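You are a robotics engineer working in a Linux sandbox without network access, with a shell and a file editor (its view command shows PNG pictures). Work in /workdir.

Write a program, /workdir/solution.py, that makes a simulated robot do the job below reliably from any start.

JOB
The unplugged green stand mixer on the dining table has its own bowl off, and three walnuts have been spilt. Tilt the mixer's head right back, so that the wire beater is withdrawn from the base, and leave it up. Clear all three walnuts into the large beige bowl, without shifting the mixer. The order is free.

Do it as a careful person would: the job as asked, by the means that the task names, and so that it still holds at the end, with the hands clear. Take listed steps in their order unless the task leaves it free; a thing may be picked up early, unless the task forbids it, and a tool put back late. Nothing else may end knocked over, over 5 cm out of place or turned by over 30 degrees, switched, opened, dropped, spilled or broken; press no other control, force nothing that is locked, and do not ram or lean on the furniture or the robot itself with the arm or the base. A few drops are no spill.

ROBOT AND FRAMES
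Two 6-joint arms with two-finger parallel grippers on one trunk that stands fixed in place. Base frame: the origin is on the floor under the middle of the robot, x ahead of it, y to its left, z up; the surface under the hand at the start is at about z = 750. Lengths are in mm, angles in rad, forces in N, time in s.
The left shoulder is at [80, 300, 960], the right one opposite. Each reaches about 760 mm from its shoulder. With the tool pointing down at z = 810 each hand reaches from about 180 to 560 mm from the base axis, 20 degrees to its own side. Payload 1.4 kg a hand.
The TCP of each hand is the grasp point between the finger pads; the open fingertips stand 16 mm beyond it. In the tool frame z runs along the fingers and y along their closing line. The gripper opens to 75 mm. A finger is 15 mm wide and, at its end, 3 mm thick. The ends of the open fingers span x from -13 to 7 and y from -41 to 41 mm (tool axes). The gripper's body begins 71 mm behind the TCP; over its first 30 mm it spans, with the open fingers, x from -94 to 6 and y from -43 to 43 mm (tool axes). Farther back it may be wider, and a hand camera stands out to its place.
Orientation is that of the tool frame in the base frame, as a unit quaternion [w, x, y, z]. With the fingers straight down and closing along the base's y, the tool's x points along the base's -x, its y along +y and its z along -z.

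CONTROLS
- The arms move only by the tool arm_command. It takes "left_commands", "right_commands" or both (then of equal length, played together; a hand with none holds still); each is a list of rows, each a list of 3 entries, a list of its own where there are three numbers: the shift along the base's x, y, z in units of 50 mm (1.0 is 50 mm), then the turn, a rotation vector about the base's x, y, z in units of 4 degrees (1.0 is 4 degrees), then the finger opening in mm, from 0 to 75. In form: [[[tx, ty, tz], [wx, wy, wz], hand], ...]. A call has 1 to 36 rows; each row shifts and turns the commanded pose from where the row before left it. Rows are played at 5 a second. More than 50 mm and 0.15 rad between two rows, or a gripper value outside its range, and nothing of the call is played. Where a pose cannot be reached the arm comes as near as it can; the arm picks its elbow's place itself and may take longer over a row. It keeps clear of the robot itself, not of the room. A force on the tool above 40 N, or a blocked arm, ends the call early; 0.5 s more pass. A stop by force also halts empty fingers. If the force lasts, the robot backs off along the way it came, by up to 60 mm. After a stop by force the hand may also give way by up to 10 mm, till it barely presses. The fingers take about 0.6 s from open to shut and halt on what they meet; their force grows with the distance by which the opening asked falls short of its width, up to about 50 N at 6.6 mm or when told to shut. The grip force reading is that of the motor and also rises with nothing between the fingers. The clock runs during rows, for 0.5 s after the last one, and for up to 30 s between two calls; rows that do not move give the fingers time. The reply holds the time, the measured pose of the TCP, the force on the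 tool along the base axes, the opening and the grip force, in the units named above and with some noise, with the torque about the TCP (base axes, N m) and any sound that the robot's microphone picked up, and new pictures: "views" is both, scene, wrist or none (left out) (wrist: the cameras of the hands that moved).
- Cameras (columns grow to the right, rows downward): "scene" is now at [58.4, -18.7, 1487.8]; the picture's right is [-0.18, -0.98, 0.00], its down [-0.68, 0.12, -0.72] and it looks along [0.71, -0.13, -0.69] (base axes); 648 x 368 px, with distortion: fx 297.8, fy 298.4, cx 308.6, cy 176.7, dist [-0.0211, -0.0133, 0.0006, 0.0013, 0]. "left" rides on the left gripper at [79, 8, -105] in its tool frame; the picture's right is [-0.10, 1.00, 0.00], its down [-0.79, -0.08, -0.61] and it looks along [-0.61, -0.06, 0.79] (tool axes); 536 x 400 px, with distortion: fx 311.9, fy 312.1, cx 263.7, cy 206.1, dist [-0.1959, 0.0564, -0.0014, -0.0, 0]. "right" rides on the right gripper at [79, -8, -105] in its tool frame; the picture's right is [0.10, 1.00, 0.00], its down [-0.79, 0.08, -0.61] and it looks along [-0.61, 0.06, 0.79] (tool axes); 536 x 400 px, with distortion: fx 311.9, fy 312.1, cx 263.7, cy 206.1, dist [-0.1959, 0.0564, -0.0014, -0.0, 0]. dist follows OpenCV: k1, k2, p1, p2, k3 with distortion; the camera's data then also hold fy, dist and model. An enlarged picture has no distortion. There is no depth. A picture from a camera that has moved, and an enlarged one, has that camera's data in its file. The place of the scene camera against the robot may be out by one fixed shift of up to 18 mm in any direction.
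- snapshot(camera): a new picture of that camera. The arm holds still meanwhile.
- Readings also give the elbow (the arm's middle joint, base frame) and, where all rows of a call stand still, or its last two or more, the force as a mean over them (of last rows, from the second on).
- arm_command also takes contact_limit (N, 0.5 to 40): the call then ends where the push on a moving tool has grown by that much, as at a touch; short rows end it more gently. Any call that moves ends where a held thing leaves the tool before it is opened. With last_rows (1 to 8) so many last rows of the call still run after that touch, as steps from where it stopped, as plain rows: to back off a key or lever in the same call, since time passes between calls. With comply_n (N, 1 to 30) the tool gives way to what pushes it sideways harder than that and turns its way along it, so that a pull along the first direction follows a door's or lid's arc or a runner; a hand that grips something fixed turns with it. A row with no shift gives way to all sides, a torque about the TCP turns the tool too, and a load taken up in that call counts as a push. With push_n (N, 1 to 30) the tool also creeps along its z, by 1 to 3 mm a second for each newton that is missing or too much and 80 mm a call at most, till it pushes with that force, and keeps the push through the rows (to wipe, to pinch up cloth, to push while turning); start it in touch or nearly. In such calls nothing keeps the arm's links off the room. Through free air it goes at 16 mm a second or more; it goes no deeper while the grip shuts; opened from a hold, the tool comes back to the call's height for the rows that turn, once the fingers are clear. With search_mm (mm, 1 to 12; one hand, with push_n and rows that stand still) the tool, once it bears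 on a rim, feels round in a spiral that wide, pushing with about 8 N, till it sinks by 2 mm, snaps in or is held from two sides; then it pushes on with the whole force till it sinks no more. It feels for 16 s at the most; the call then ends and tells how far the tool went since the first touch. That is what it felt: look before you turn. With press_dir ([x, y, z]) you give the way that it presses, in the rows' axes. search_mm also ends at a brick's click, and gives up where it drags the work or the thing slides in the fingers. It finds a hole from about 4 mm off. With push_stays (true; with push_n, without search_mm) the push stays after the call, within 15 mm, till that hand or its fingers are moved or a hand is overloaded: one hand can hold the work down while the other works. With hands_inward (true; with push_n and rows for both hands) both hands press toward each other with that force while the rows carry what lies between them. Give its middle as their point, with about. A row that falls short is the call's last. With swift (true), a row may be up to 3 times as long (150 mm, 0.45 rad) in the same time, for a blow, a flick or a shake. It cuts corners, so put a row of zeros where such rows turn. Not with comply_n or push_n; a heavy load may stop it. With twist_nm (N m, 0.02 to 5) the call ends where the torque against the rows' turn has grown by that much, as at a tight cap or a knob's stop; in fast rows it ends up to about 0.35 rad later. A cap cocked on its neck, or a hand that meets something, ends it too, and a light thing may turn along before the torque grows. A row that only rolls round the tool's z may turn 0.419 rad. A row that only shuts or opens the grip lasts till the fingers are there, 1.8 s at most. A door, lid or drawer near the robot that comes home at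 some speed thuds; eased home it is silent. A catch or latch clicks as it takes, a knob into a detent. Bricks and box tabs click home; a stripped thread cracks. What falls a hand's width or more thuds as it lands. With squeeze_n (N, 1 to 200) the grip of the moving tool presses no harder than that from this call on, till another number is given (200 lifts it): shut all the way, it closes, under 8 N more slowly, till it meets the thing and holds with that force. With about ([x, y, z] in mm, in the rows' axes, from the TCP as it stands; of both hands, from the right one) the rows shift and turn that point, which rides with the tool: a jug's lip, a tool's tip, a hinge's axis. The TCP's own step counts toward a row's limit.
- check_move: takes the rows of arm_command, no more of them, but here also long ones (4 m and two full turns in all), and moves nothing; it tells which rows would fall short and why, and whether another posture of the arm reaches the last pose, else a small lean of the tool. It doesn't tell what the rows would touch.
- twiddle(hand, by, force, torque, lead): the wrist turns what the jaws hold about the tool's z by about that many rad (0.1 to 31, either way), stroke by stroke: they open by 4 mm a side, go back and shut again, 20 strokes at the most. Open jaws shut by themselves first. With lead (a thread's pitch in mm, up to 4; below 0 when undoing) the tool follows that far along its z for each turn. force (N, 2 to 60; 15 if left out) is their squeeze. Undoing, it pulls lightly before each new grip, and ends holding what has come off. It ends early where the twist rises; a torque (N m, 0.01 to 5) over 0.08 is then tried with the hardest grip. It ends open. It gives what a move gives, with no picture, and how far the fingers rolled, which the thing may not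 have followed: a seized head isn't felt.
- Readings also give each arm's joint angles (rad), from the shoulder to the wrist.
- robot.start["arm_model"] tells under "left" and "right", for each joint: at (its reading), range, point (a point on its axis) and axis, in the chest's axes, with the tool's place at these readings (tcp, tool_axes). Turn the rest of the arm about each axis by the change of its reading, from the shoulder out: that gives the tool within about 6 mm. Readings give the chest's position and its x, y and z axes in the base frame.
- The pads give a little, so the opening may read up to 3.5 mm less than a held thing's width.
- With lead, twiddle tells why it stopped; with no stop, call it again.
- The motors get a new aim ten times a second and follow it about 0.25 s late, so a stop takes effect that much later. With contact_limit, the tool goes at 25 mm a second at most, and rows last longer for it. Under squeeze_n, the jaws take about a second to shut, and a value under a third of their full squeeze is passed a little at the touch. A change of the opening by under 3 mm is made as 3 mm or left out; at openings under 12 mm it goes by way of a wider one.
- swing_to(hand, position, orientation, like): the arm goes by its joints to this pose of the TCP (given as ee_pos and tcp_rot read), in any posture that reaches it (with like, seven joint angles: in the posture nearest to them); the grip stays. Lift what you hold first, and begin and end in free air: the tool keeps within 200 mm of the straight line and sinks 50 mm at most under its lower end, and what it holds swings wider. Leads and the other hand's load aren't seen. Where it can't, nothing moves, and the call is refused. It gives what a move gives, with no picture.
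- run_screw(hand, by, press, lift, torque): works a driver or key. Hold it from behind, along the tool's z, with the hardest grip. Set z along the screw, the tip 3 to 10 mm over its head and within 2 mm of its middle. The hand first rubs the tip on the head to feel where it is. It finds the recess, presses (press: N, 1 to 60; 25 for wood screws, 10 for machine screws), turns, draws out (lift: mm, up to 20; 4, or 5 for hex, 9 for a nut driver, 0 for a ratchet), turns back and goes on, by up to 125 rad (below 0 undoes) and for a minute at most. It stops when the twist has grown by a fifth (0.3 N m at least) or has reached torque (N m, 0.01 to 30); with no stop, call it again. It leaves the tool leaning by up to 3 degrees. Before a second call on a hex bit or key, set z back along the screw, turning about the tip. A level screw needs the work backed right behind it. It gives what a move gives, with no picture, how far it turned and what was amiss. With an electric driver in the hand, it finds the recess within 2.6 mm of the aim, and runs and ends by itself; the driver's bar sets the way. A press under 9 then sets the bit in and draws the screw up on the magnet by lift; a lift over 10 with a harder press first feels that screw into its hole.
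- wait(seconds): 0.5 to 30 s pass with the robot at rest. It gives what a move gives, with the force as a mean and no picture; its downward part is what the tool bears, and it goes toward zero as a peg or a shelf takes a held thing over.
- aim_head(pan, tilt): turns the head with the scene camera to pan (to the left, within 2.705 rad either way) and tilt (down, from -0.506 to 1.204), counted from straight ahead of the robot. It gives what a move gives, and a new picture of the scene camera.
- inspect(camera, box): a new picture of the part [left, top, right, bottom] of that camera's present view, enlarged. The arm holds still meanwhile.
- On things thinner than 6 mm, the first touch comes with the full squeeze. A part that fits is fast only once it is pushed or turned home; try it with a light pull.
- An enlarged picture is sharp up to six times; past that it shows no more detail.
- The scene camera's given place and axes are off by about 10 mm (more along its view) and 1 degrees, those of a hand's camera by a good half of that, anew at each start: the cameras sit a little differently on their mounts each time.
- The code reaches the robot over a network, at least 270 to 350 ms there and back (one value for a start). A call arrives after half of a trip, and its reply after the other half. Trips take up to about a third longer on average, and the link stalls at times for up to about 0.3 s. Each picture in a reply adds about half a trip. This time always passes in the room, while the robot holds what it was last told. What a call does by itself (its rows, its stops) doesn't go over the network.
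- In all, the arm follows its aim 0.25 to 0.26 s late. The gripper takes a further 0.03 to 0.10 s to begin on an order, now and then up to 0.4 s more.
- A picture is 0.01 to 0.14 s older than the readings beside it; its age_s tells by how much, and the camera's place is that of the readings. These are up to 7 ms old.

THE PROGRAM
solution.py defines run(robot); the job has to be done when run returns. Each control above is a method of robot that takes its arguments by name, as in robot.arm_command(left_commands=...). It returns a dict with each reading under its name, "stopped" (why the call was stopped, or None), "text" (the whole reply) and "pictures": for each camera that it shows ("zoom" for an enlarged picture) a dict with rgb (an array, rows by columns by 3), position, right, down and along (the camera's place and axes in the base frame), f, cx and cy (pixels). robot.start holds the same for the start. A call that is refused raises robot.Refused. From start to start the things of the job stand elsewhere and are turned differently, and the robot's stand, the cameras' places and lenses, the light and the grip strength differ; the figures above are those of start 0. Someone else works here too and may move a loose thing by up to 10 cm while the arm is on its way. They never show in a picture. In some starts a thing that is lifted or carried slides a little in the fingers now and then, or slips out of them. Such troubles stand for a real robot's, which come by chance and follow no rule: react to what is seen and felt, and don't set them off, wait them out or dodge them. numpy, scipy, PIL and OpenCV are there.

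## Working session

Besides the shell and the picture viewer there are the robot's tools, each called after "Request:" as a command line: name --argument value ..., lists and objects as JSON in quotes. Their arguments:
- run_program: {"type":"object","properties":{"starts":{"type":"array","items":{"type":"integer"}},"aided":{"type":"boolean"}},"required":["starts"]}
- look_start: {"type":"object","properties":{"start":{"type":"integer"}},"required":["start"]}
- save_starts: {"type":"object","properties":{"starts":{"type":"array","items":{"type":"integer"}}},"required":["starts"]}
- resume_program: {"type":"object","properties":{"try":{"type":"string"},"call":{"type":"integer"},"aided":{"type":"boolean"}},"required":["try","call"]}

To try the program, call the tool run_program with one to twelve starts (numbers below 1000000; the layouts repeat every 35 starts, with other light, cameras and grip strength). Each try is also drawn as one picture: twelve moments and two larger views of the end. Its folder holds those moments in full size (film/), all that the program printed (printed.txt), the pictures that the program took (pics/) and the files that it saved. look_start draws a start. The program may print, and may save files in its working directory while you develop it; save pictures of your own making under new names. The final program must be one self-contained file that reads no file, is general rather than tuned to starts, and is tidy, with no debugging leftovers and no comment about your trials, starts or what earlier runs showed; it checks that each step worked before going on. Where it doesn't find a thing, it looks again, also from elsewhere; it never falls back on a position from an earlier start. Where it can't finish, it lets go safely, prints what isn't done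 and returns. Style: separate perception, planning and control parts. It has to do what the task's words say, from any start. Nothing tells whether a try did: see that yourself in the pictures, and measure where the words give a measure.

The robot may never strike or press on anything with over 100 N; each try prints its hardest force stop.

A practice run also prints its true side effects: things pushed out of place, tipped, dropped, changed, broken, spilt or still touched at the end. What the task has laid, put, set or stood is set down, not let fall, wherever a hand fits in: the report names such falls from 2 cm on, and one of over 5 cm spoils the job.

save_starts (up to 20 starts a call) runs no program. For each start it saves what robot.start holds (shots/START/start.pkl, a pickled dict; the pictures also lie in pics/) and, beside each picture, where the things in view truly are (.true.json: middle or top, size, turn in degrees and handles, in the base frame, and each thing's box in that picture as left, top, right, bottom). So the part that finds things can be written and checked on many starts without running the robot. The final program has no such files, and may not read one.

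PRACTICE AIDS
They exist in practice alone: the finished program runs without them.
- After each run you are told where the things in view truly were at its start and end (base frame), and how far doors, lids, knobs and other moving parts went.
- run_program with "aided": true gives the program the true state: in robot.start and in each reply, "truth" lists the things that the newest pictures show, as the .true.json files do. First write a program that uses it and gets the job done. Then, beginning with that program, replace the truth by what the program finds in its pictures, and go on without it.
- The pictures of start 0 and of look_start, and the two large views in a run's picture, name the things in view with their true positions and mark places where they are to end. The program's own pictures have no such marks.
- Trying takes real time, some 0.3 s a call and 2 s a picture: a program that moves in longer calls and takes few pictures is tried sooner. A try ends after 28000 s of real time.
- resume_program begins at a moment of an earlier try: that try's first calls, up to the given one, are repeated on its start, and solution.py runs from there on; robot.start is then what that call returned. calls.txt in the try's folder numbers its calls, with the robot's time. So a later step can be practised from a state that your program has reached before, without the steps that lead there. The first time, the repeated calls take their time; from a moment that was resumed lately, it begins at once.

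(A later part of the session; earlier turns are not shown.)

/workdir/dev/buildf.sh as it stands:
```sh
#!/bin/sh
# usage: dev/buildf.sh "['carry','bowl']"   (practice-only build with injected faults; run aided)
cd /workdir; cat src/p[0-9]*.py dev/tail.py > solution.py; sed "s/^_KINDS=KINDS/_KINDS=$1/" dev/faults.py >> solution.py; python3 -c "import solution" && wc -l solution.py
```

Request:
run_program --starts '[49,29,12,209,6,205,18,28]' --aided true

```text
start 49: the program ran to its end; ended at 348 s after 146 calls; force stops 0; side effects: none; picture: runs/020_start49/film.png
truly, at the start (base frame, mm): stand mixer head middle [731.0, -150.0, 1036.0], turned to -0.0 degrees (shut 0.0, open 50.0); walnut middle [590.0, -220.0, 800.0], turned 0.0 degrees; batter bowl middle [482.0, 169.0, 796.0], turned -9.0 degrees; walnut middle [590.0, -80.0, 800.0], turned 0.0 degrees; walnut middle [610.0, -150.0, 806.0], turned 0.0 degrees; stand mixer beater middle [650.0, -150.0, 881.0], turned to 0.0 degrees (shut 0.0, open 180.0); stand mixer middle [720.0, -150.0, 862.0], turned -90.0 degrees
truly, at the end (base frame, mm): stand mixer head middle [816.0, -150.0, 1112.0], turned to 49.9 degrees (shut 0.0, open 50.0); walnut middle [464.0, 162.0, 771.0], turned 25.0 degrees; batter bowl middle [482.0, 169.0, 796.0], turned -9.0 degrees; walnut middle [509.0, 140.0, 771.0], turned 83.0 degrees; walnut middle [482.0, 208.0, 772.0], turned 176.0 degrees; stand mixer beater middle [646.0, -150.0, 1074.0], turned to 0.1 degrees (shut 0.0, open 180.0)
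truly, parts that move: stand mixer head turns from 0 (shut) to 50 (open) degrees: -0 at the start, -0 to 50 on the way, 49.9 at the end; stand mixer beater turns from 0 (shut) to 180 (open) degrees: 0 at the start, 0 to 0.1 on the way, 0.1 at the end; stand mixer speed dial turns from 0 (shut) to 120 (open) degrees: 0 at the start, 0 to 0 on the way, 0 at the end
[146] Done: the head is right back and the walnuts are in the bowl.
[146] time 345.7 cpu 78

start 29: the program ran to its end; ended at 312 s after 130 calls; force stops 0; side effects: none; picture: runs/020_start29/film.png
truly, at the start (base frame, mm): stand mixer head middle [623.0, -128.0, 1036.0], turned to -0.0 degrees (shut 0.0, open 50.0); walnut middle [474.0, -78.0, 800.0], turned -45.0 degrees; batter bowl middle [697.0, 178.0, 796.0], turned 29.0 degrees; walnut middle [573.0, 21.0, 800.0], turned -45.0 degrees; walnut middle [537.0, -42.0, 806.0], turned -45.0 degrees; stand mixer speed dial middle [624.0, -232.0, 1038.0], turned to 0.0 degrees (shut 0.0, open 120.0); stand mixer beater middle [566.0, -71.0, 881.0], turned to 0.0 degrees (shut 0.0, open 180.0); stand mixer middle [615.0, -120.0, 862.0], turned -135.0 degrees; stand mixer cord middle [799.0, -273.0, 761.0]
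truly, at the end (base frame, mm): stand mixer head middle [683.0, -188.0, 1112.0], turned to 49.9 degrees (shut 0.0, open 50.0); walnut middle [697.0, 201.0, 771.0], turned -36.0 degrees; batter bowl middle [697.0, 178.0, 796.0], turned 29.0 degrees; walnut middle [683.0, 140.0, 772.0], turned -4.0 degrees; walnut middle [662.0, 195.0, 772.0], turned 52.0 degrees; stand mixer speed dial middle [667.0, -275.0, 1056.0], turned to 0.0 degrees (shut 0.0, open 120.0); stand mixer middle [615.0, -120.0, 862.0], turned -135.0 degrees
truly, parts that move: stand mixer head turns from 0 (shut) to 50 (open) degrees: -0 at the start, -0 to 50 on the way, 49.9 at the end; stand mixer speed dial turns from 0 (shut) to 120 (open) degrees: 0 at the start, 0 to 0 on the way, 0 at the end; stand mixer beater turns from 0 (shut) to 180 (open) degrees: 0 at the start, 0 to 0.1 on the way, 0.1 at the end
[130] Done: the head is right back and the walnuts are in the bowl.
[130] time 309.6 cpu 69

start 12: the program ran to its end; ended at 353 s after 142 calls; force stops 0; side effects: none; picture: runs/020_start12/film.png
truly, at the start (base frame, mm): stand mixer head middle [693.0, -13.0, 1036.0], turned to -0.0 degrees (shut 0.0, open 50.0); walnut middle [643.0, -163.0, 800.0], turned 45.0 degrees; batter bowl middle [407.0, 134.0, 796.0], turned 5.0 degrees; walnut middle [544.0, -64.0, 800.0], turned 45.0 degrees; walnut middle [608.0, -99.0, 806.0], turned 45.0 degrees; stand mixer beater middle [636.0, -71.0, 881.0], turned to 0.0 degrees (shut 0.0, open 180.0); stand mixer plug middle [757.0, 219.0, 771.0], turned 45.0 degrees; stand mixer middle [686.0, -21.0, 862.0], turned -45.0 degrees
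truly, at the end (base frame, mm): stand mixer head middle [754.0, 47.0, 1112.0], turned to 49.9 degrees (shut 0.0, open 50.0); walnut middle [392.0, 117.0, 771.0], turned 75.0 degrees; batter bowl middle [407.0, 134.0, 796.0], turned 5.0 degrees; walnut middle [401.0, 154.0, 772.0], turned 137.0 degrees; walnut middle [445.0, 144.0, 771.0], turned -133.0 degrees; iron teapot middle [81.0, 670.0, 953.0], turned 135.0 degrees; black box lid middle [78.0, 729.0, 870.0], turned -45.0 degrees; black wooden box middle [78.0, 729.0, 806.0], turned -45.0 degrees
truly, parts that move: stand mixer head turns from 0 (shut) to 50 (open) degrees: -0 at the start, -0 to 50 on the way, 49.9 at the end; stand mixer beater turns from 0 (shut) to 180 (open) degrees: 0 at the start, 0 to 0.1 on the way, 0.1 at the end
[142] Done: the head is right back and the walnuts are in the bowl.
[142] time 350.1 cpu 87

start 209: the program ran to its end; ended at 455 s after 181 calls; force stops 0; side effects: none; picture: runs/020_start209/film.png
truly, at the start (base frame, mm): stand mixer head middle [731.0, -150.0, 1036.0], turned to -0.0 degrees (shut 0.0, open 50.0); walnut middle [590.0, -220.0, 800.0], turned 0.0 degrees; batter bowl middle [563.0, 157.0, 796.0], turned -66.0 degrees; walnut middle [590.0, -80.0, 800.0], turned 0.0 degrees; walnut middle [610.0, -150.0, 806.0], turned 0.0 degrees; stand mixer beater middle [650.0, -150.0, 881.0], turned to 0.0 degrees (shut 0.0, open 180.0); stand mixer middle [720.0, -150.0, 862.0], turned -90.0 degrees
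truly, at the end (base frame, mm): stand mixer head middle [816.0, -150.0, 1112.0], turned to 49.9 degrees (shut 0.0, open 50.0); walnut middle [533.0, 168.0, 771.0], turned 21.0 degrees; batter bowl middle [563.0, 157.0, 796.0], turned -66.0 degrees; walnut middle [555.0, 132.0, 773.0], turned 75.0 degrees; walnut middle [579.0, 190.0, 771.0], turned 11.0 degrees
truly, parts that move: stand mixer head turns from 0 (shut) to 50 (open) degrees: -0 at the start, -0 to 50 on the way, 49.9 at the end; stand mixer beater turns from 0 (shut) to 180 (open) degrees: 0 at the start, 0 to 0.1 on the way, 0.1 at the end; stand mixer speed dial turns from 0 (shut) to 120 (open) degrees: 0 at the start, 0 to 0 on the way, 0 at the end
[181] Done: the head is right back and the walnuts are in the bowl.
[181] time 452.6 cpu 102

start 6: the program ran to its end; ended at 345 s after 144 calls; force stops 0; side effects: none; picture: runs/020_start6/film.png
truly, at the start (base frame, mm): stand mixer head middle [729.0, 22.0, 1036.0], turned to -0.0 degrees (shut 0.0, open 50.0); walnut middle [679.0, -127.0, 800.0], turned 45.0 degrees; batter bowl middle [399.0, 123.0, 796.0], turned -162.0 degrees; walnut middle [580.0, -28.0, 800.0], turned 45.0 degrees; walnut middle [643.0, -64.0, 806.0], turned 45.0 degrees; stand mixer beater middle [672.0, -35.0, 881.0], turned to 0.0 degrees (shut 0.0, open 180.0); stand mixer plug middle [792.0, 255.0, 771.0], turned 45.0 degrees; stand mixer middle [721.0, 14.0, 862.0], turned -45.0 degrees
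truly, at the end (base frame, mm): stand mixer head middle [788.0, 81.0, 1111.0], turned to 49.4 degrees (shut 0.0, open 50.0); walnut middle [378.0, 100.0, 771.0], turned 76.0 degrees; batter bowl middle [399.0, 123.0, 796.0], turned -162.0 degrees; walnut middle [423.0, 115.0, 773.0], turned 140.0 degrees; walnut middle [373.0, 149.0, 771.0], turned 36.0 degrees; iron teapot middle [117.0, 705.0, 953.0], turned 135.0 degrees; black box lid middle [114.0, 764.0, 870.0], turned -45.0 degrees; black wooden box middle [114.0, 764.0, 806.0], turned -45.0 degrees
truly, parts that move: stand mixer head turns from 0 (shut) to 50 (open) degrees: -0 at the start, -0 to 50 on the way, 49.4 at the end; stand mixer beater turns from 0 (shut) to 180 (open) degrees: 0 at the start, 0 to 0.1 on the way, 0.1 at the end; stand mixer speed dial turns from 0 (shut) to 120 (open) degrees: 0 at the start, 0 to 0 on the way, 0 at the end
[144] Done: the head is right back and the walnuts are in the bowl.
[144] time 342.3 cpu 81

start 205: the program ran to its end; ended at 441 s after 186 calls; force stops 0; side effects: none; picture: runs/020_start205/film.png
truly, at the start (base frame, mm): stand mixer head middle [731.0, -150.0, 1036.0], turned to -0.0 degrees (shut 0.0, open 50.0); walnut middle [590.0, -220.0, 800.0], turned 0.0 degrees; batter bowl middle [583.0, 183.0, 796.0], turned -93.0 degrees; walnut middle [590.0, -80.0, 800.0], turned 0.0 degrees; walnut middle [610.0, -150.0, 806.0], turned 0.0 degrees; stand mixer beater middle [650.0, -150.0, 881.0], turned to 0.0 degrees (shut 0.0, open 180.0); stand mixer middle [720.0, -150.0, 862.0], turned -90.0 degrees
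truly, at the end (base frame, mm): stand mixer head middle [816.0, -150.0, 1112.0], turned to 49.9 degrees (shut 0.0, open 50.0); walnut middle [547.0, 196.0, 771.0], turned 19.0 degrees; batter bowl middle [583.0, 183.0, 796.0], turned -92.0 degrees; walnut middle [575.0, 151.0, 771.0], turned 59.0 degrees; walnut middle [603.0, 205.0, 771.0], turned 12.0 degrees
truly, parts that move: stand mixer head turns from 0 (shut) to 50 (open) degrees: -0 at the start, -0 to 50 on the way, 49.9 at the end; stand mixer beater turns from 0 (shut) to 180 (open) degrees: 0 at the start, 0 to 0.1 on the way, 0.1 at the end; stand mixer speed dial turns from 0 (shut) to 120 (open) degrees: 0 at the start, 0 to 0 on the way, 0 at the end
[186] Done: the head is right back and the walnuts are in the bowl.
[186] time 438.4 cpu 100

start 18: the program ran to its end; ended at 370 s after 152 calls; force stops 0; side effects: none; picture: runs/020_start18/film.png
truly, at the start (base frame, mm): stand mixer head middle [729.0, 93.0, 1036.0], turned to -0.0 degrees (shut 0.0, open 50.0); walnut middle [679.0, -57.0, 800.0], turned 45.0 degrees; batter bowl middle [491.0, 218.0, 796.0], turned 139.0 degrees; walnut middle [580.0, 42.0, 800.0], turned 45.0 degrees; walnut middle [643.0, 7.0, 806.0], turned 45.0 degrees; stand mixer beater middle [672.0, 35.0, 881.0], turned to 0.0 degrees (shut 0.0, open 180.0); stand mixer middle [721.0, 85.0, 862.0], turned -45.0 degrees; stand mixer plug middle [792.0, 325.0, 771.0], turned 45.0 degrees
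truly, at the end (base frame, mm): stand mixer head middle [789.0, 153.0, 1112.0], turned to 49.9 degrees (shut 0.0, open 50.0); walnut middle [469.0, 225.0, 771.0], turned 52.0 degrees; batter bowl middle [491.0, 218.0, 796.0], turned 139.0 degrees; walnut middle [502.0, 210.0, 771.0], turned 56.0 degrees; walnut middle [505.0, 255.0, 771.0], turned -37.0 degrees; iron teapot lid middle [128.0, 764.0, 962.0], turned -45.0 degrees; iron teapot middle [117.0, 776.0, 953.0], turned 135.0 degrees
truly, parts that move: stand mixer head turns from 0 (shut) to 50 (open) degrees: -0 at the start, -0 to 50 on the way, 49.9 at the end; stand mixer beater turns from 0 (shut) to 180 (open) degrees: 0 at the start, 0 to 0 on the way, 0 at the end; stand mixer speed dial turns from 0 (shut) to 120 (open) degrees: 0 at the start, 0 to 0 on the way, 0 at the end
[152] Done: the head is right back and the walnuts are in the bowl.
[152] time 367.3 cpu 86

start 28: the program ran to its end; ended at 374 s after 157 calls; force stops 0; side effects: none; picture: runs/020_start28/film.png
truly, at the start (base frame, mm): stand mixer head middle [731.0, -50.0, 1036.0], turned to -0.0 degrees (shut 0.0, open 50.0); walnut middle [590.0, -120.0, 800.0], turned 0.0 degrees; batter bowl middle [513.0, 271.0, 796.0], turned 140.0 degrees; walnut middle [590.0, 20.0, 800.0], turned 0.0 degrees; walnut middle [610.0, -50.0, 806.0], turned 0.0 degrees; stand mixer beater middle [650.0, -50.0, 881.0], turned to 0.0 degrees (shut 0.0, open 180.0); stand mixer middle [720.0, -50.0, 862.0], turned -90.0 degrees
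truly, at the end (base frame, mm): stand mixer head middle [816.0, -50.0, 1112.0], turned to 49.9 degrees (shut 0.0, open 50.0); walnut middle [492.0, 265.0, 771.0], turned 26.0 degrees; batter bowl middle [513.0, 271.0, 796.0], turned 140.0 degrees; walnut middle [519.0, 286.0, 771.0], turned 46.0 degrees; walnut middle [543.0, 258.0, 773.0], turned -27.0 degrees
truly, parts that move: stand mixer head turns from 0 (shut) to 50 (open) degrees: -0 at the start, -0 to 50 on the way, 49.9 at the end; stand mixer beater turns from 0 (shut) to 180 (open) degrees: 0 at the start, 0 to 0.1 on the way, 0.1 at the end; stand mixer speed dial turns from 0 (shut) to 120 (open) degrees: 0 at the start, 0 to 0 on the way, 0 at the end
[157] Done: the head is right back and the walnuts are in the bowl.
[157] time 371.9 cpu 94
```

```bash
cd /workdir && ls runs | tail -10 && grep -c "" runs/020_*/printed.txt && grep -h "Setback" runs/020_*/printed.txt; grep -n "least_likeness" src/*.py; sed -n 1,60p runs/020_start6/log.txt
```

```text
019_start64
019_start8
020_start12
020_start18
020_start205
020_start209
020_start28
020_start29
020_start49
020_start6
runs/020_start12/printed.txt:2
runs/020_start18/printed.txt:2
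runs/020_start205/printed.txt:2
runs/020_start209/printed.txt:2
runs/020_start28/printed.txt:2
runs/020_start29/printed.txt:2
runs/020_start49/printed.txt:2
runs/020_start6/printed.txt:2
src/p3_find.py:140:def find_walnuts(view, places, covers=(), least_likeness=0.45):
src/p3_find.py:154:        if likeness > least_likeness and apart and view.sees(centre[None], nearer)[0]:
src/p3_find.py:176:    found = find_walnuts(view, places, [(BOWL_COVER, pose_of(scene.bowl))], least_likeness=0.38)
mounts [(array([-3.1, -3.2,  8.7]), 0.98), (array([ 7.4, -0.4, -9.2]), 0.93)]
  [4] fit_mixer [719.1  15.3   0. ] yaw 43.8 tilt -0.1 sup 0.82 [('r head', -0.0)]
  [4] find_bowl [395.3 130.8   0.3] tw [ 0. -0.] sup 1.00 err [-4.  8.  0.]
  [5] find_bowl [394.6 130.4   1.6] tw [ 0. -0.] sup 0.90 err [-4.  7.  2.]
  [5] find_walnuts  (3)
  [6] find_walnuts [575. -25. 800.] e[-5.  3. -0.] [ 673. -126.  800.] e[-6.  1. -0.] [638. -61. 805.] e[-5.  3. -1.] (3)
  plan_lift right [-90.   31.5   1.8  -2.9 -18.9] 1 6 merit -7.0
  [8] align* shift [ 12.9 -11.  -12.5] turn [-0.9  4.3  3.2] sup 0.83
  [11] align* shift [-3.   1.4  1.5] turn [ 0.7 -0.4  0.6] sup 0.77
  [16] align* shift [-1.7  0.2  0.5] turn [ 0.1 -0.4 -0.2] sup 0.64
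   [20] right open 0 width 11.1 force 26.8 tcp [ 607.  -115.1 1028.2]
   [21] from -0.1 push 5.1 rad -0.9 w 11.1
   [22] from 0.3 push 7.4 rad 0.2 w 11.1
   [23] from 0.4 push 8.2 rad -0.7 w 11.1
   [24] from 0.8 push 10.7 rad 1.9 w 11.1
   [25] from 1.1 push 13.7 rad 1.0 w 11.1
   [26] from 1.6 push 13.3 rad 0.6 w 11.3
   [27] from 3.6 push 11.4 rad -4.6 w 11.8
   [28] from 8.2 push 10.4 rad -0.9 w 11.7
   [29] from 11.1 push 10.5 rad -1.8 w 11.6
   [30] from 13.4 push 9.8 rad -2.2 w 11.7
   [31] from 15.8 push 11.1 rad -0.8 w 11.6
   [32] from 17.9 push 9.8 rad -2.6 w 11.6
   [33] from 19.8 push 10.3 rad -0.6 w 11.6
   [34] from 21.8 push 10.5 rad -0.5 w 11.6
   [35] from 23.7 push 11.1 rad 1.2 w 11.4
   [36] from 25.4 push 11.1 rad 1.0 w 11.4
   [37] from 26.9 push 11.1 rad 1.7 w 11.4
   [38] from 28.4 push 12.2 rad 2.6 w 11.4
   [39] from 29.9 push 11.1 rad 0.4 w 11.3
   [40] from 31.4 push 11.1 rad 1.1 w 11.3
   [41] from 32.9 push 14.0 rad 3.3 w 11.3
   [42] from 34.3 push 14.3 rad 3.2 w 11.3
   [43] from 35.8 push 14.2 rad 3.1 w 11.3
   [44] from 37.3 push 16.0 rad 3.7 w 11.4
   [45] from 38.9 push 14.9 rad 3.1 w 11.4
   [46] from 40.4 push 13.1 rad 2.1 w 11.4
   [47] from 42.1 push 16.8 rad 3.1 w 11.4
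   [48] from 43.6 push 16.3 rad 3.0 w 11.4
   [49] from 45.3 push 13.7 rad 1.8 w 11.4
   [50] from 47.1 push 15.2 rad 2.0 w 11.4
   [51] from 47.4 push 16.4 rad 2.4 w 11.4
   [52] from 47.6 push 9.9 rad -0.1 w 11.4
   [53] from 48.0 push 12.7 rad 1.4 w 11.4
   [54] from 48.2 push 13.6 rad 0.3 w 11.4
   [55] from 48.6 push 15.1 rad 1.6 w 11.4
   [56] from 48.9 push 13.8 rad 1.4 w 11.4
   [57] from 49.2 push 12.9 rad 1.0 w 11.4
   [58] from 49.6 push 12.9 rad 0.9 w 11.4
   [59] from 49.9 push 13.6 rad 1.1 w 11.4
   [60] from 50.1 push 13.6 rad 1.3 w 11.4
   [61] from 50.5 push 15.1 rad 1.4 w 11.4
   [62] from 50.7 push 14.1 rad 1.4 w 11.4
   [63] from 51.0 push 16.4 rad 1.9 w 11.4
   [64] from 51.3 push 18.9 rad 2.7 w 11.4
   [65] from 51.6 push 20.0 rad 1.9 w 11.4
   [66] from 51.7 push 5.0 rad 1.7 w 11.4
   [67] right open 26 width 26.4 force 0.7 tcp [ 717.4   -4.5 1244.9]
  [71] fit_mixer [728.1   6.2   0. ] yaw 43.9 tilt 49.3 sup 0.81 [('r head', 49.3)]
  [71] find_bowl [404.4 121.8   0.1] tw [ 0. -0.] sup 1.00 err [ 5. -1.  0.]
```

View /workdir/runs/020_start6/film.png

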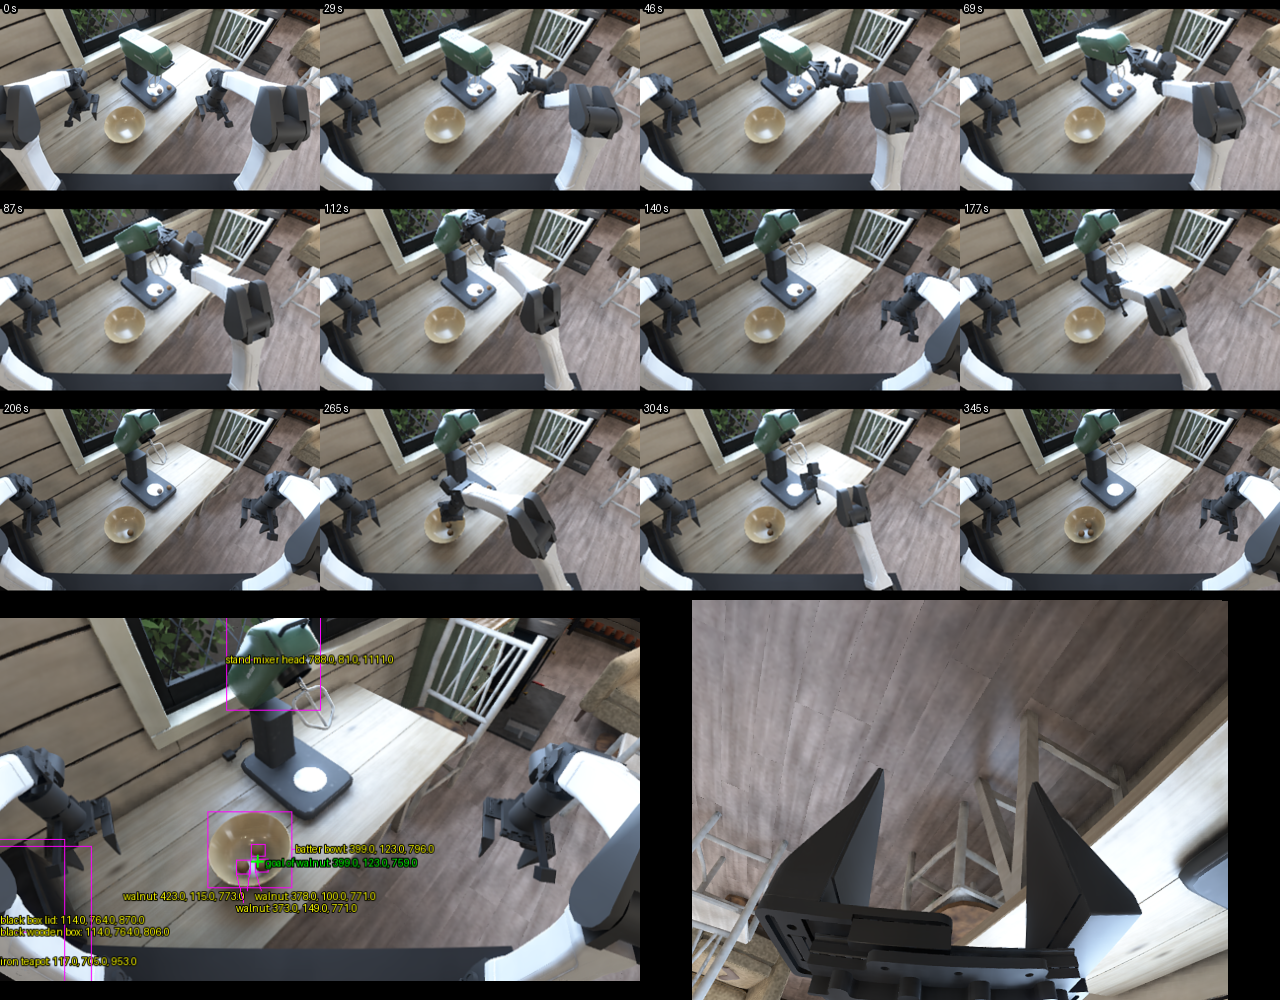

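```bash
cd /workdir && cat dev/faults.py
```

```text
# ---------------- practice-only fault injection (never part of the final build) ----------------
_KINDS=KINDS
_F={}
def _faults_init(robot):
    rng=np.random.default_rng(int(np.asarray(robot.start['pictures']['scene']['rgb'],np.int64).sum()))
    _F.update(rng=rng,kind=_KINDS[rng.integers(len(_KINDS))],nth=int(rng.integers(3)),share=rng.uniform(0.1,0.9),count=0,done=False)
    print('FAULT',_F['kind'],_F['nth'],round(_F['share'],2))
def _due(kind):
    if _F['done'] or kind not in _F['kind'].split('+'): return False
    _F['count']+=1
    _F['done']=_F['count']>_F['nth']
    return _F['done']
_play3=Hand.play
def _play4(self,aims,still=1,**o):
    if self.held is not None and self.opening==0 and len(aims)>3 and _due('carry' if len(aims)>9 else 'short'):
        _play3(self,aims[:max(1,int(len(aims)*_F['share']))],0)
        print('DROP at',self.tcp)
        self.opening=45.0; _play(self,[self.aim],1); self.opening=0.0; _play(self,[self.aim],3)
        self.aim=self.pose
        raise Setback('injected slip')
    sc=_JOB[0].scene if _JOB[0] else None
    if _F['kind']=='bar' and not _F['done'] and still==3 and self.opening==0 and sc.tilt>_F['share']*FULL_TILT:
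        _F['done']=True; self.aim=self.pose
        raise Setback('injected stop at %.0f deg'%(sc.tilt/DEG))
    _play3(self,aims,still,**o)
Hand.play=_play4
_clear=Job.clear_walnut
def _clear2(self):
    sc,rng=self.scene,_F['rng']
    if _due('bowl'):
        for _ in range(200):
            a=rng.uniform(0,6.28); d=rng.uniform(40,100)*vec(np.cos(a),np.sin(a),0)
            if BASE.distance(apply(inverse(sc.mixer),sc.bowl+d+770*Z))>115: break
        print('BOWL believed off by',d); self.scene=sc.with_bowl_at(sc.bowl+d)
    if _due('walnut'):
        def off(c):
            a=rng.uniform(0,6.28); return sc.resting(c+rng.uniform(15,60)*vec(np.cos(a),np.sin(a),0))
        self.scene=replace(sc,loose=tuple(map(off,sc.loose))); print('WALNUTS believed at',self.scene.loose)
    _clear(self)
Job.clear_walnut=_clear2
_run=run
def run(robot):
    _faults_init(robot); _run(robot)
```

```bash
cd /workdir && dev/buildf.sh "['carry','carry','short','bar','bowl','walnut']"
```

```text
1748 solution.py
```

Request:
run_program --starts '[0,1,2,3,4,8,9,11,29,49]' --aided true

```text
start 0: the program ran to its end; ended at 502 s after 217 calls; force stops 0; side effects: none; picture: runs/021_start0/film.png
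truly, at the start (base frame, mm): stand mixer head middle [731.0, -150.0, 1036.0], turned to -0.0 degrees (shut 0.0, open 50.0); walnut middle [590.0, -220.0, 800.0], turned 0.0 degrees; batter bowl middle [575.0, 162.0, 796.0], turned 28.0 degrees; walnut middle [590.0, -80.0, 800.0], turned 0.0 degrees; walnut middle [610.0, -150.0, 806.0], turned 0.0 degrees; stand mixer beater middle [650.0, -150.0, 881.0], turned to 0.0 degrees (shut 0.0, open 180.0); stand mixer middle [720.0, -150.0, 862.0], turned -90.0 degrees
truly, at the end (base frame, mm): stand mixer head middle [816.0, -150.0, 1112.0], turned to 49.9 degrees (shut 0.0, open 50.0); walnut middle [550.0, 181.0, 771.0], turned 8.0 degrees; batter bowl middle [575.0, 162.0, 796.0], turned 28.0 degrees; walnut middle [567.0, 138.0, 773.0], turned 60.0 degrees; walnut middle [602.0, 188.0, 771.0], turned -2.0 degrees
truly, parts that move: stand mixer head turns from 0 (shut) to 50 (open) degrees: -0 at the start, -0 to 50 on the way, 49.9 at the end; stand mixer beater turns from 0 (shut) to 180 (open) degrees: 0 at the start, 0 to 0.1 on the way, 0.1 at the end; stand mixer speed dial turns from 0 (shut) to 120 (open) degrees: 0 at the start, 0 to 0 on the way, 0 at the end
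[0] FAULT bar 2 0.82
[51] Setback: injected stop at 42 deg.
[217] Done: the head is right back and the walnuts are in the bowl.
[217] time 499.7 cpu 107

start 1: the program ran to its end; ended at 444 s after 180 calls; force stops 0; side effects: none; picture: runs/021_start1/film.png
truly, at the start (base frame, mm): stand mixer head middle [681.0, -100.0, 1036.0], turned to -0.0 degrees (shut 0.0, open 50.0); walnut middle [540.0, -170.0, 800.0], turned 0.0 degrees; batter bowl middle [552.0, 191.0, 796.0], turned -163.0 degrees; walnut middle [540.0, -30.0, 800.0], turned 0.0 degrees; walnut middle [560.0, -100.0, 806.0], turned 0.0 degrees; stand mixer beater middle [600.0, -100.0, 881.0], turned to 0.0 degrees (shut 0.0, open 180.0); stand mixer middle [670.0, -100.0, 862.0], turned -90.0 degrees
truly, at the end (base frame, mm): stand mixer head middle [766.0, -100.0, 1112.0], turned to 49.9 degrees (shut 0.0, open 50.0); walnut middle [518.0, 201.0, 771.0], turned 19.0 degrees; batter bowl middle [552.0, 191.0, 796.0], turned -163.0 degrees; walnut middle [557.0, 216.0, 772.0], turned 53.0 degrees; walnut middle [549.0, 164.0, 771.0], turned 48.0 degrees
truly, parts that move: stand mixer head turns from 0 (shut) to 50 (open) degrees: -0 at the start, -0 to 50 on the way, 49.9 at the end; stand mixer beater turns from 0 (shut) to 180 (open) degrees: 0 at the start, 0 to 0.1 on the way, 0.1 at the end; stand mixer speed dial turns from 0 (shut) to 120 (open) degrees: 0 at the start, 0 to 0 on the way, 0 at the end
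[0] FAULT carry 2 0.6
[102] DROP at [526.4  85.9 896.7]
[104] Setback: injected slip.
[180] Done: the head is right back and the walnuts are in the bowl.
[180] time 441.0 cpu 105

start 2: the program ran to its end; ended at 420 s after 174 calls; force stops 0; side effects: none; picture: runs/021_start2/film.png
truly, at the start (base frame, mm): stand mixer head middle [681.0, 0.0, 1036.0], turned to -0.0 degrees (shut 0.0, open 50.0); walnut middle [540.0, -70.0, 800.0], turned 0.0 degrees; batter bowl middle [473.0, 280.0, 796.0], turned -17.0 degrees; walnut middle [540.0, 70.0, 800.0], turned 0.0 degrees; walnut middle [560.0, 0.0, 806.0], turned 0.0 degrees; stand mixer beater middle [600.0, 0.0, 881.0], turned to 0.0 degrees (shut 0.0, open 180.0); stand mixer middle [670.0, 0.0, 862.0], turned -90.0 degrees
truly, at the end (base frame, mm): stand mixer head middle [766.0, 0.0, 1112.0], turned to 49.9 degrees (shut 0.0, open 50.0); walnut middle [449.0, 280.0, 771.0], turned 37.0 degrees; batter bowl middle [473.0, 280.0, 796.0], turned -17.0 degrees; walnut middle [473.0, 239.0, 772.0], turned 136.0 degrees; walnut middle [482.0, 283.0, 773.0], turned 17.0 degrees
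truly, parts that move: stand mixer head turns from 0 (shut) to 50 (open) degrees: -0 at the start, -0 to 50 on the way, 49.9 at the end; stand mixer beater turns from 0 (shut) to 180 (open) degrees: 0 at the start, 0 to 0.1 on the way, 0.1 at the end; stand mixer speed dial turns from 0 (shut) to 120 (open) degrees: 0 at the start, 0 to 0 on the way, 0 at the end
[0] FAULT carry 2 0.19
[109] DROP at [451.2 -29.7 866.4]
[111] Setback: injected slip.
[174] Done: the head is right back and the walnuts are in the bowl.
[174] time 417.6 cpu 99

start 3: the program ran to its end; ended at 395 s after 169 calls; force stops 0; side effects: none; picture: runs/021_start3/film.png
truly, at the start (base frame, mm): stand mixer head middle [681.0, -100.0, 1036.0], turned to -0.0 degrees (shut 0.0, open 50.0); walnut middle [540.0, -170.0, 800.0], turned 0.0 degrees; batter bowl middle [566.0, 226.0, 796.0], turned 162.0 degrees; walnut middle [540.0, -30.0, 800.0], turned 0.0 degrees; walnut middle [560.0, -100.0, 806.0], turned 0.0 degrees; stand mixer beater middle [600.0, -100.0, 881.0], turned to 0.0 degrees (shut 0.0, open 180.0); stand mixer middle [670.0, -100.0, 862.0], turned -90.0 degrees; stand mixer speed dial middle [755.0, -173.0, 1038.0], turned to 0.0 degrees (shut 0.0, open 120.0)
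truly, at the end (base frame, mm): stand mixer head middle [766.0, -100.0, 1112.0], turned to 49.9 degrees (shut 0.0, open 50.0); walnut middle [538.0, 229.0, 771.0], turned 32.0 degrees; batter bowl middle [566.0, 226.0, 796.0], turned 162.0 degrees; walnut middle [565.0, 212.0, 773.0], turned 48.0 degrees; walnut middle [584.0, 256.0, 773.0], turned -72.0 degrees; stand mixer beater middle [596.0, -100.0, 1074.0], turned to 0.1 degrees (shut 0.0, open 180.0)
truly, parts that move: stand mixer head turns from 0 (shut) to 50 (open) degrees: -0 at the start, -0 to 50 on the way, 49.9 at the end; stand mixer beater turns from 0 (shut) to 180 (open) degrees: 0 at the start, 0 to 0.1 on the way, 0.1 at the end; stand mixer speed dial turns from 0 (shut) to 120 (open) degrees: 0 at the start, 0 to 0 on the way, 0 at the end
[0] FAULT walnut 2 0.78
[115] WALNUTS believed at (array([ 543. , -182.9,  799.5]),)
[169] Done: the head is right back and the walnuts are in the bowl.
[169] time 392.9 cpu 93

start 4: the program ran to its end; ended at 497 s after 209 calls; force stops 0; side effects: none; picture: runs/021_start4/film.png
truly, at the start (base frame, mm): stand mixer head middle [731.0, -150.0, 1036.0], turned to -0.0 degrees (shut 0.0, open 50.0); walnut middle [590.0, -220.0, 800.0], turned 0.0 degrees; batter bowl middle [576.0, 177.0, 796.0], turned -19.0 degrees; walnut middle [590.0, -80.0, 800.0], turned 0.0 degrees; walnut middle [610.0, -150.0, 806.0], turned 0.0 degrees; stand mixer beater middle [650.0, -150.0, 881.0], turned to 0.0 degrees (shut 0.0, open 180.0); stand mixer middle [720.0, -150.0, 862.0], turned -90.0 degrees
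truly, at the end (base frame, mm): stand mixer head middle [816.0, -150.0, 1112.0], turned to 49.9 degrees (shut 0.0, open 50.0); walnut middle [551.0, 184.0, 773.0], turned 36.0 degrees; batter bowl middle [576.0, 177.0, 796.0], turned -19.0 degrees; walnut middle [587.0, 138.0, 772.0], turned 99.0 degrees; walnut middle [596.0, 210.0, 771.0], turned 15.0 degrees
truly, parts that move: stand mixer head turns from 0 (shut) to 50 (open) degrees: -0 at the start, -0 to 50 on the way, 49.9 at the end; stand mixer beater turns from 0 (shut) to 180 (open) degrees: 0 at the start, 0 to 0.1 on the way, 0.1 at the end; stand mixer speed dial turns from 0 (shut) to 120 (open) degrees: 0 at the start, 0 to 0 on the way, 0 at the end
[0] FAULT bar 0 0.9
[41] Setback: injected stop at 46 deg.
[209] Done: the head is right back and the walnuts are in the bowl.
[209] time 494.1 cpu 108

start 8: the program ran to its end; ended at 326 s after 131 calls; force stops 0; side effects: walnut was dropped, not set down; walnut was let fall 12 cm into its place; picture: runs/021_start8/film.png
truly, at the start (base frame, mm): stand mixer head middle [681.0, 0.0, 1036.0], turned to -0.0 degrees (shut 0.0, open 50.0); walnut middle [540.0, -70.0, 800.0], turned 0.0 degrees; batter bowl middle [493.0, 273.0, 796.0], turned -100.0 degrees; walnut middle [540.0, 70.0, 800.0], turned 0.0 degrees; walnut middle [560.0, 0.0, 806.0], turned 0.0 degrees; stand mixer beater middle [600.0, 0.0, 881.0], turned to 0.0 degrees (shut 0.0, open 180.0); stand mixer middle [670.0, 0.0, 862.0], turned -90.0 degrees
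truly, at the end (base frame, mm): stand mixer head middle [766.0, 0.0, 1112.0], turned to 49.9 degrees (shut 0.0, open 50.0); walnut middle [471.0, 283.0, 771.0], turned 21.0 degrees; batter bowl middle [493.0, 273.0, 796.0], turned -100.0 degrees; walnut middle [504.0, 278.0, 772.0], turned 50.0 degrees; walnut middle [494.0, 232.0, 773.0], turned 82.0 degrees
truly, parts that move: stand mixer head turns from 0 (shut) to 50 (open) degrees: -0 at the start, -0 to 50 on the way, 49.9 at the end; stand mixer beater turns from 0 (shut) to 180 (open) degrees: 0 at the start, 0 to 0.1 on the way, 0.1 at the end; stand mixer speed dial turns from 0 (shut) to 120 (open) degrees: 0 at the start, 0 to 0 on the way, 0 at the end
[0] FAULT carry 1 0.11
[73] DROP at [466.6 281.3 902.4]
[75] Setback: injected slip.
[131] Done: the head is right back and the walnuts are in the bowl.
[131] time 323.8 cpu 86

start 9: the program ran to its end; ended at 346 s after 136 calls; force stops 0; side effects: none; picture: runs/021_start9/film.png
truly, at the start (base frame, mm): stand mixer head middle [693.0, -13.0, 1036.0], turned to -0.0 degrees (shut 0.0, open 50.0); walnut middle [643.0, -163.0, 800.0], turned 45.0 degrees; batter bowl middle [354.0, 60.0, 796.0], turned 9.0 degrees; walnut middle [544.0, -64.0, 800.0], turned 45.0 degrees; walnut middle [608.0, -99.0, 806.0], turned 45.0 degrees; stand mixer beater middle [636.0, -71.0, 881.0], turned to 0.0 degrees (shut 0.0, open 180.0); stand mixer plug middle [757.0, 219.0, 771.0], turned 45.0 degrees; stand mixer middle [686.0, -21.0, 862.0], turned -45.0 degrees
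truly, at the end (base frame, mm): stand mixer head middle [754.0, 47.0, 1112.0], turned to 49.9 degrees (shut 0.0, open 50.0); walnut middle [339.0, 36.0, 771.0], turned 77.0 degrees; batter bowl middle [354.0, 60.0, 796.0], turned 9.0 degrees; walnut middle [353.0, 67.0, 771.0], turned 76.0 degrees; walnut middle [389.0, 42.0, 771.0], turned 135.0 degrees; black box lid middle [78.0, 729.0, 870.0], turned -45.0 degrees; black wooden box middle [78.0, 729.0, 806.0], turned -45.0 degrees
truly, parts that move: stand mixer head turns from 0 (shut) to 50 (open) degrees: -0 at the start, -0 to 50 on the way, 49.9 at the end; stand mixer beater turns from 0 (shut) to 180 (open) degrees: 0 at the start, 0 to 0.1 on the way, 0.1 at the end
[0] FAULT walnut 0 0.51
[62] WALNUTS believed at (array([534.2, -45.9, 799.5]), array([ 654.9, -166.1,  799.5]), array([556.8, -94.3, 799.5]))
[136] Done: the head is right back and the walnuts are in the bowl.
[136] time 343.5 cpu 84

start 11: the program ran to its end; ended at 353 s after 142 calls; force stops 0; side effects: walnut was dropped, not set down; walnut was let fall 10 cm into its place; picture: runs/021_start11/film.png
truly, at the start (base frame, mm): stand mixer head middle [729.0, 22.0, 1036.0], turned to -0.0 degrees (shut 0.0, open 50.0); walnut middle [679.0, -127.0, 800.0], turned 45.0 degrees; batter bowl middle [387.0, 64.0, 796.0], turned -142.0 degrees; walnut middle [580.0, -28.0, 800.0], turned 45.0 degrees; walnut middle [643.0, -64.0, 806.0], turned 45.0 degrees; stand mixer beater middle [672.0, -35.0, 881.0], turned to 0.0 degrees (shut 0.0, open 180.0); stand mixer plug middle [792.0, 255.0, 771.0], turned 45.0 degrees; stand mixer middle [721.0, 14.0, 862.0], turned -45.0 degrees
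truly, at the end (base frame, mm): stand mixer head middle [789.0, 82.0, 1112.0], turned to 49.9 degrees (shut 0.0, open 50.0); walnut middle [354.0, 40.0, 773.0], turned 66.0 degrees; batter bowl middle [387.0, 64.0, 796.0], turned -142.0 degrees; walnut middle [406.0, 39.0, 771.0], turned 148.0 degrees; walnut middle [358.0, 74.0, 773.0], turned 26.0 degrees; iron teapot lid middle [128.0, 694.0, 962.0], turned -45.0 degrees; iron teapot middle [117.0, 705.0, 953.0], turned 135.0 degrees; black box lid middle [114.0, 764.0, 870.0], turned -45.0 degrees; black wooden box middle [114.0, 764.0, 806.0], turned -45.0 degrees
truly, parts that move: stand mixer head turns from 0 (shut) to 50 (open) degrees: -0 at the start, -0 to 50 on the way, 49.9 at the end; stand mixer beater turns from 0 (shut) to 180 (open) degrees: 0 at the start, 0 to 0.1 on the way, 0.1 at the end
[0] FAULT carry 1 0.3
[85] DROP at [356.   41.9 887.4]
[87] Setback: injected slip.
[142] Done: the head is right back and the walnuts are in the bowl.
[142] time 350.1 cpu 82

start 29: the program ran to its end; ended at 371 s after 152 calls; force stops 0; side effects: none; picture: runs/021_start29/film.png
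truly, at the start (base frame, mm): stand mixer head middle [623.0, -128.0, 1036.0], turned to -0.0 degrees (shut 0.0, open 50.0); walnut middle [474.0, -78.0, 800.0], turned -45.0 degrees; batter bowl middle [697.0, 178.0, 796.0], turned 29.0 degrees; walnut middle [573.0, 21.0, 800.0], turned -45.0 degrees; walnut middle [537.0, -42.0, 806.0], turned -45.0 degrees; stand mixer speed dial middle [624.0, -232.0, 1038.0], turned to 0.0 degrees (shut 0.0, open 120.0); stand mixer beater middle [566.0, -71.0, 881.0], turned to 0.0 degrees (shut 0.0, open 180.0); stand mixer middle [615.0, -120.0, 862.0], turned -135.0 degrees; stand mixer cord middle [799.0, -273.0, 761.0]
truly, at the end (base frame, mm): stand mixer head middle [683.0, -188.0, 1112.0], turned to 49.9 degrees (shut 0.0, open 50.0); walnut middle [674.0, 186.0, 771.0], turned -26.0 degrees; batter bowl middle [697.0, 178.0, 796.0], turned 29.0 degrees; walnut middle [694.0, 143.0, 771.0], turned 29.0 degrees; walnut middle [733.0, 189.0, 771.0], turned 101.0 degrees; stand mixer speed dial middle [667.0, -275.0, 1056.0], turned to 0.0 degrees (shut 0.0, open 120.0); stand mixer middle [615.0, -120.0, 862.0], turned -135.0 degrees
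truly, parts that move: stand mixer head turns from 0 (shut) to 50 (open) degrees: -0 at the start, -0 to 50 on the way, 49.9 at the end; stand mixer speed dial turns from 0 (shut) to 120 (open) degrees: 0 at the start, 0 to 0 on the way, 0 at the end; stand mixer beater turns from 0 (shut) to 180 (open) degrees: 0 at the start, 0 to 0.1 on the way, 0.1 at the end
[0] FAULT bar 1 0.86
[42] Setback: injected stop at 44 deg.
[152] Done: the head is right back and the walnuts are in the bowl.
[152] time 368.4 cpu 84

start 49: the program ran to its end; ended at 338 s after 137 calls; force stops 0; side effects: none; picture: runs/021_start49/film.png
truly, at the start (base frame, mm): stand mixer head middle [731.0, -150.0, 1036.0], turned to -0.0 degrees (shut 0.0, open 50.0); walnut middle [590.0, -220.0, 800.0], turned 0.0 degrees; batter bowl middle [482.0, 169.0, 796.0], turned -9.0 degrees; walnut middle [590.0, -80.0, 800.0], turned 0.0 degrees; walnut middle [610.0, -150.0, 806.0], turned 0.0 degrees; stand mixer beater middle [650.0, -150.0, 881.0], turned to 0.0 degrees (shut 0.0, open 180.0); stand mixer middle [720.0, -150.0, 862.0], turned -90.0 degrees
truly, at the end (base frame, mm): stand mixer head middle [816.0, -150.0, 1112.0], turned to 49.9 degrees (shut 0.0, open 50.0); walnut middle [471.0, 149.0, 771.0], turned 16.0 degrees; batter bowl middle [482.0, 169.0, 796.0], turned -9.0 degrees; walnut middle [463.0, 203.0, 772.0], turned -23.0 degrees; walnut middle [519.0, 151.0, 773.0], turned 134.0 degrees; stand mixer beater middle [646.0, -150.0, 1074.0], turned to 0.1 degrees (shut 0.0, open 180.0)
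truly, parts that move: stand mixer head turns from 0 (shut) to 50 (open) degrees: -0 at the start, -0 to 50 on the way, 49.9 at the end; stand mixer beater turns from 0 (shut) to 180 (open) degrees: 0 at the start, 0 to 0.1 on the way, 0.1 at the end; stand mixer speed dial turns from 0 (shut) to 120 (open) degrees: 0 at the start, 0 to 0 on the way, 0 at the end
[0] FAULT walnut 0 0.7
[65] WALNUTS believed at (array([ 564.7, -181.8,  799.5]), array([ 578.5, -138. ,  799.5]), array([ 622.9, -104.2,  805. ]))
[137] Done: the head is right back and the walnuts are in the bowl.
[137] time 335.6 cpu 80
```

```bash
cd /workdir && dev/buildf.sh "['bowl']"
```

```text
1748 solution.py
```

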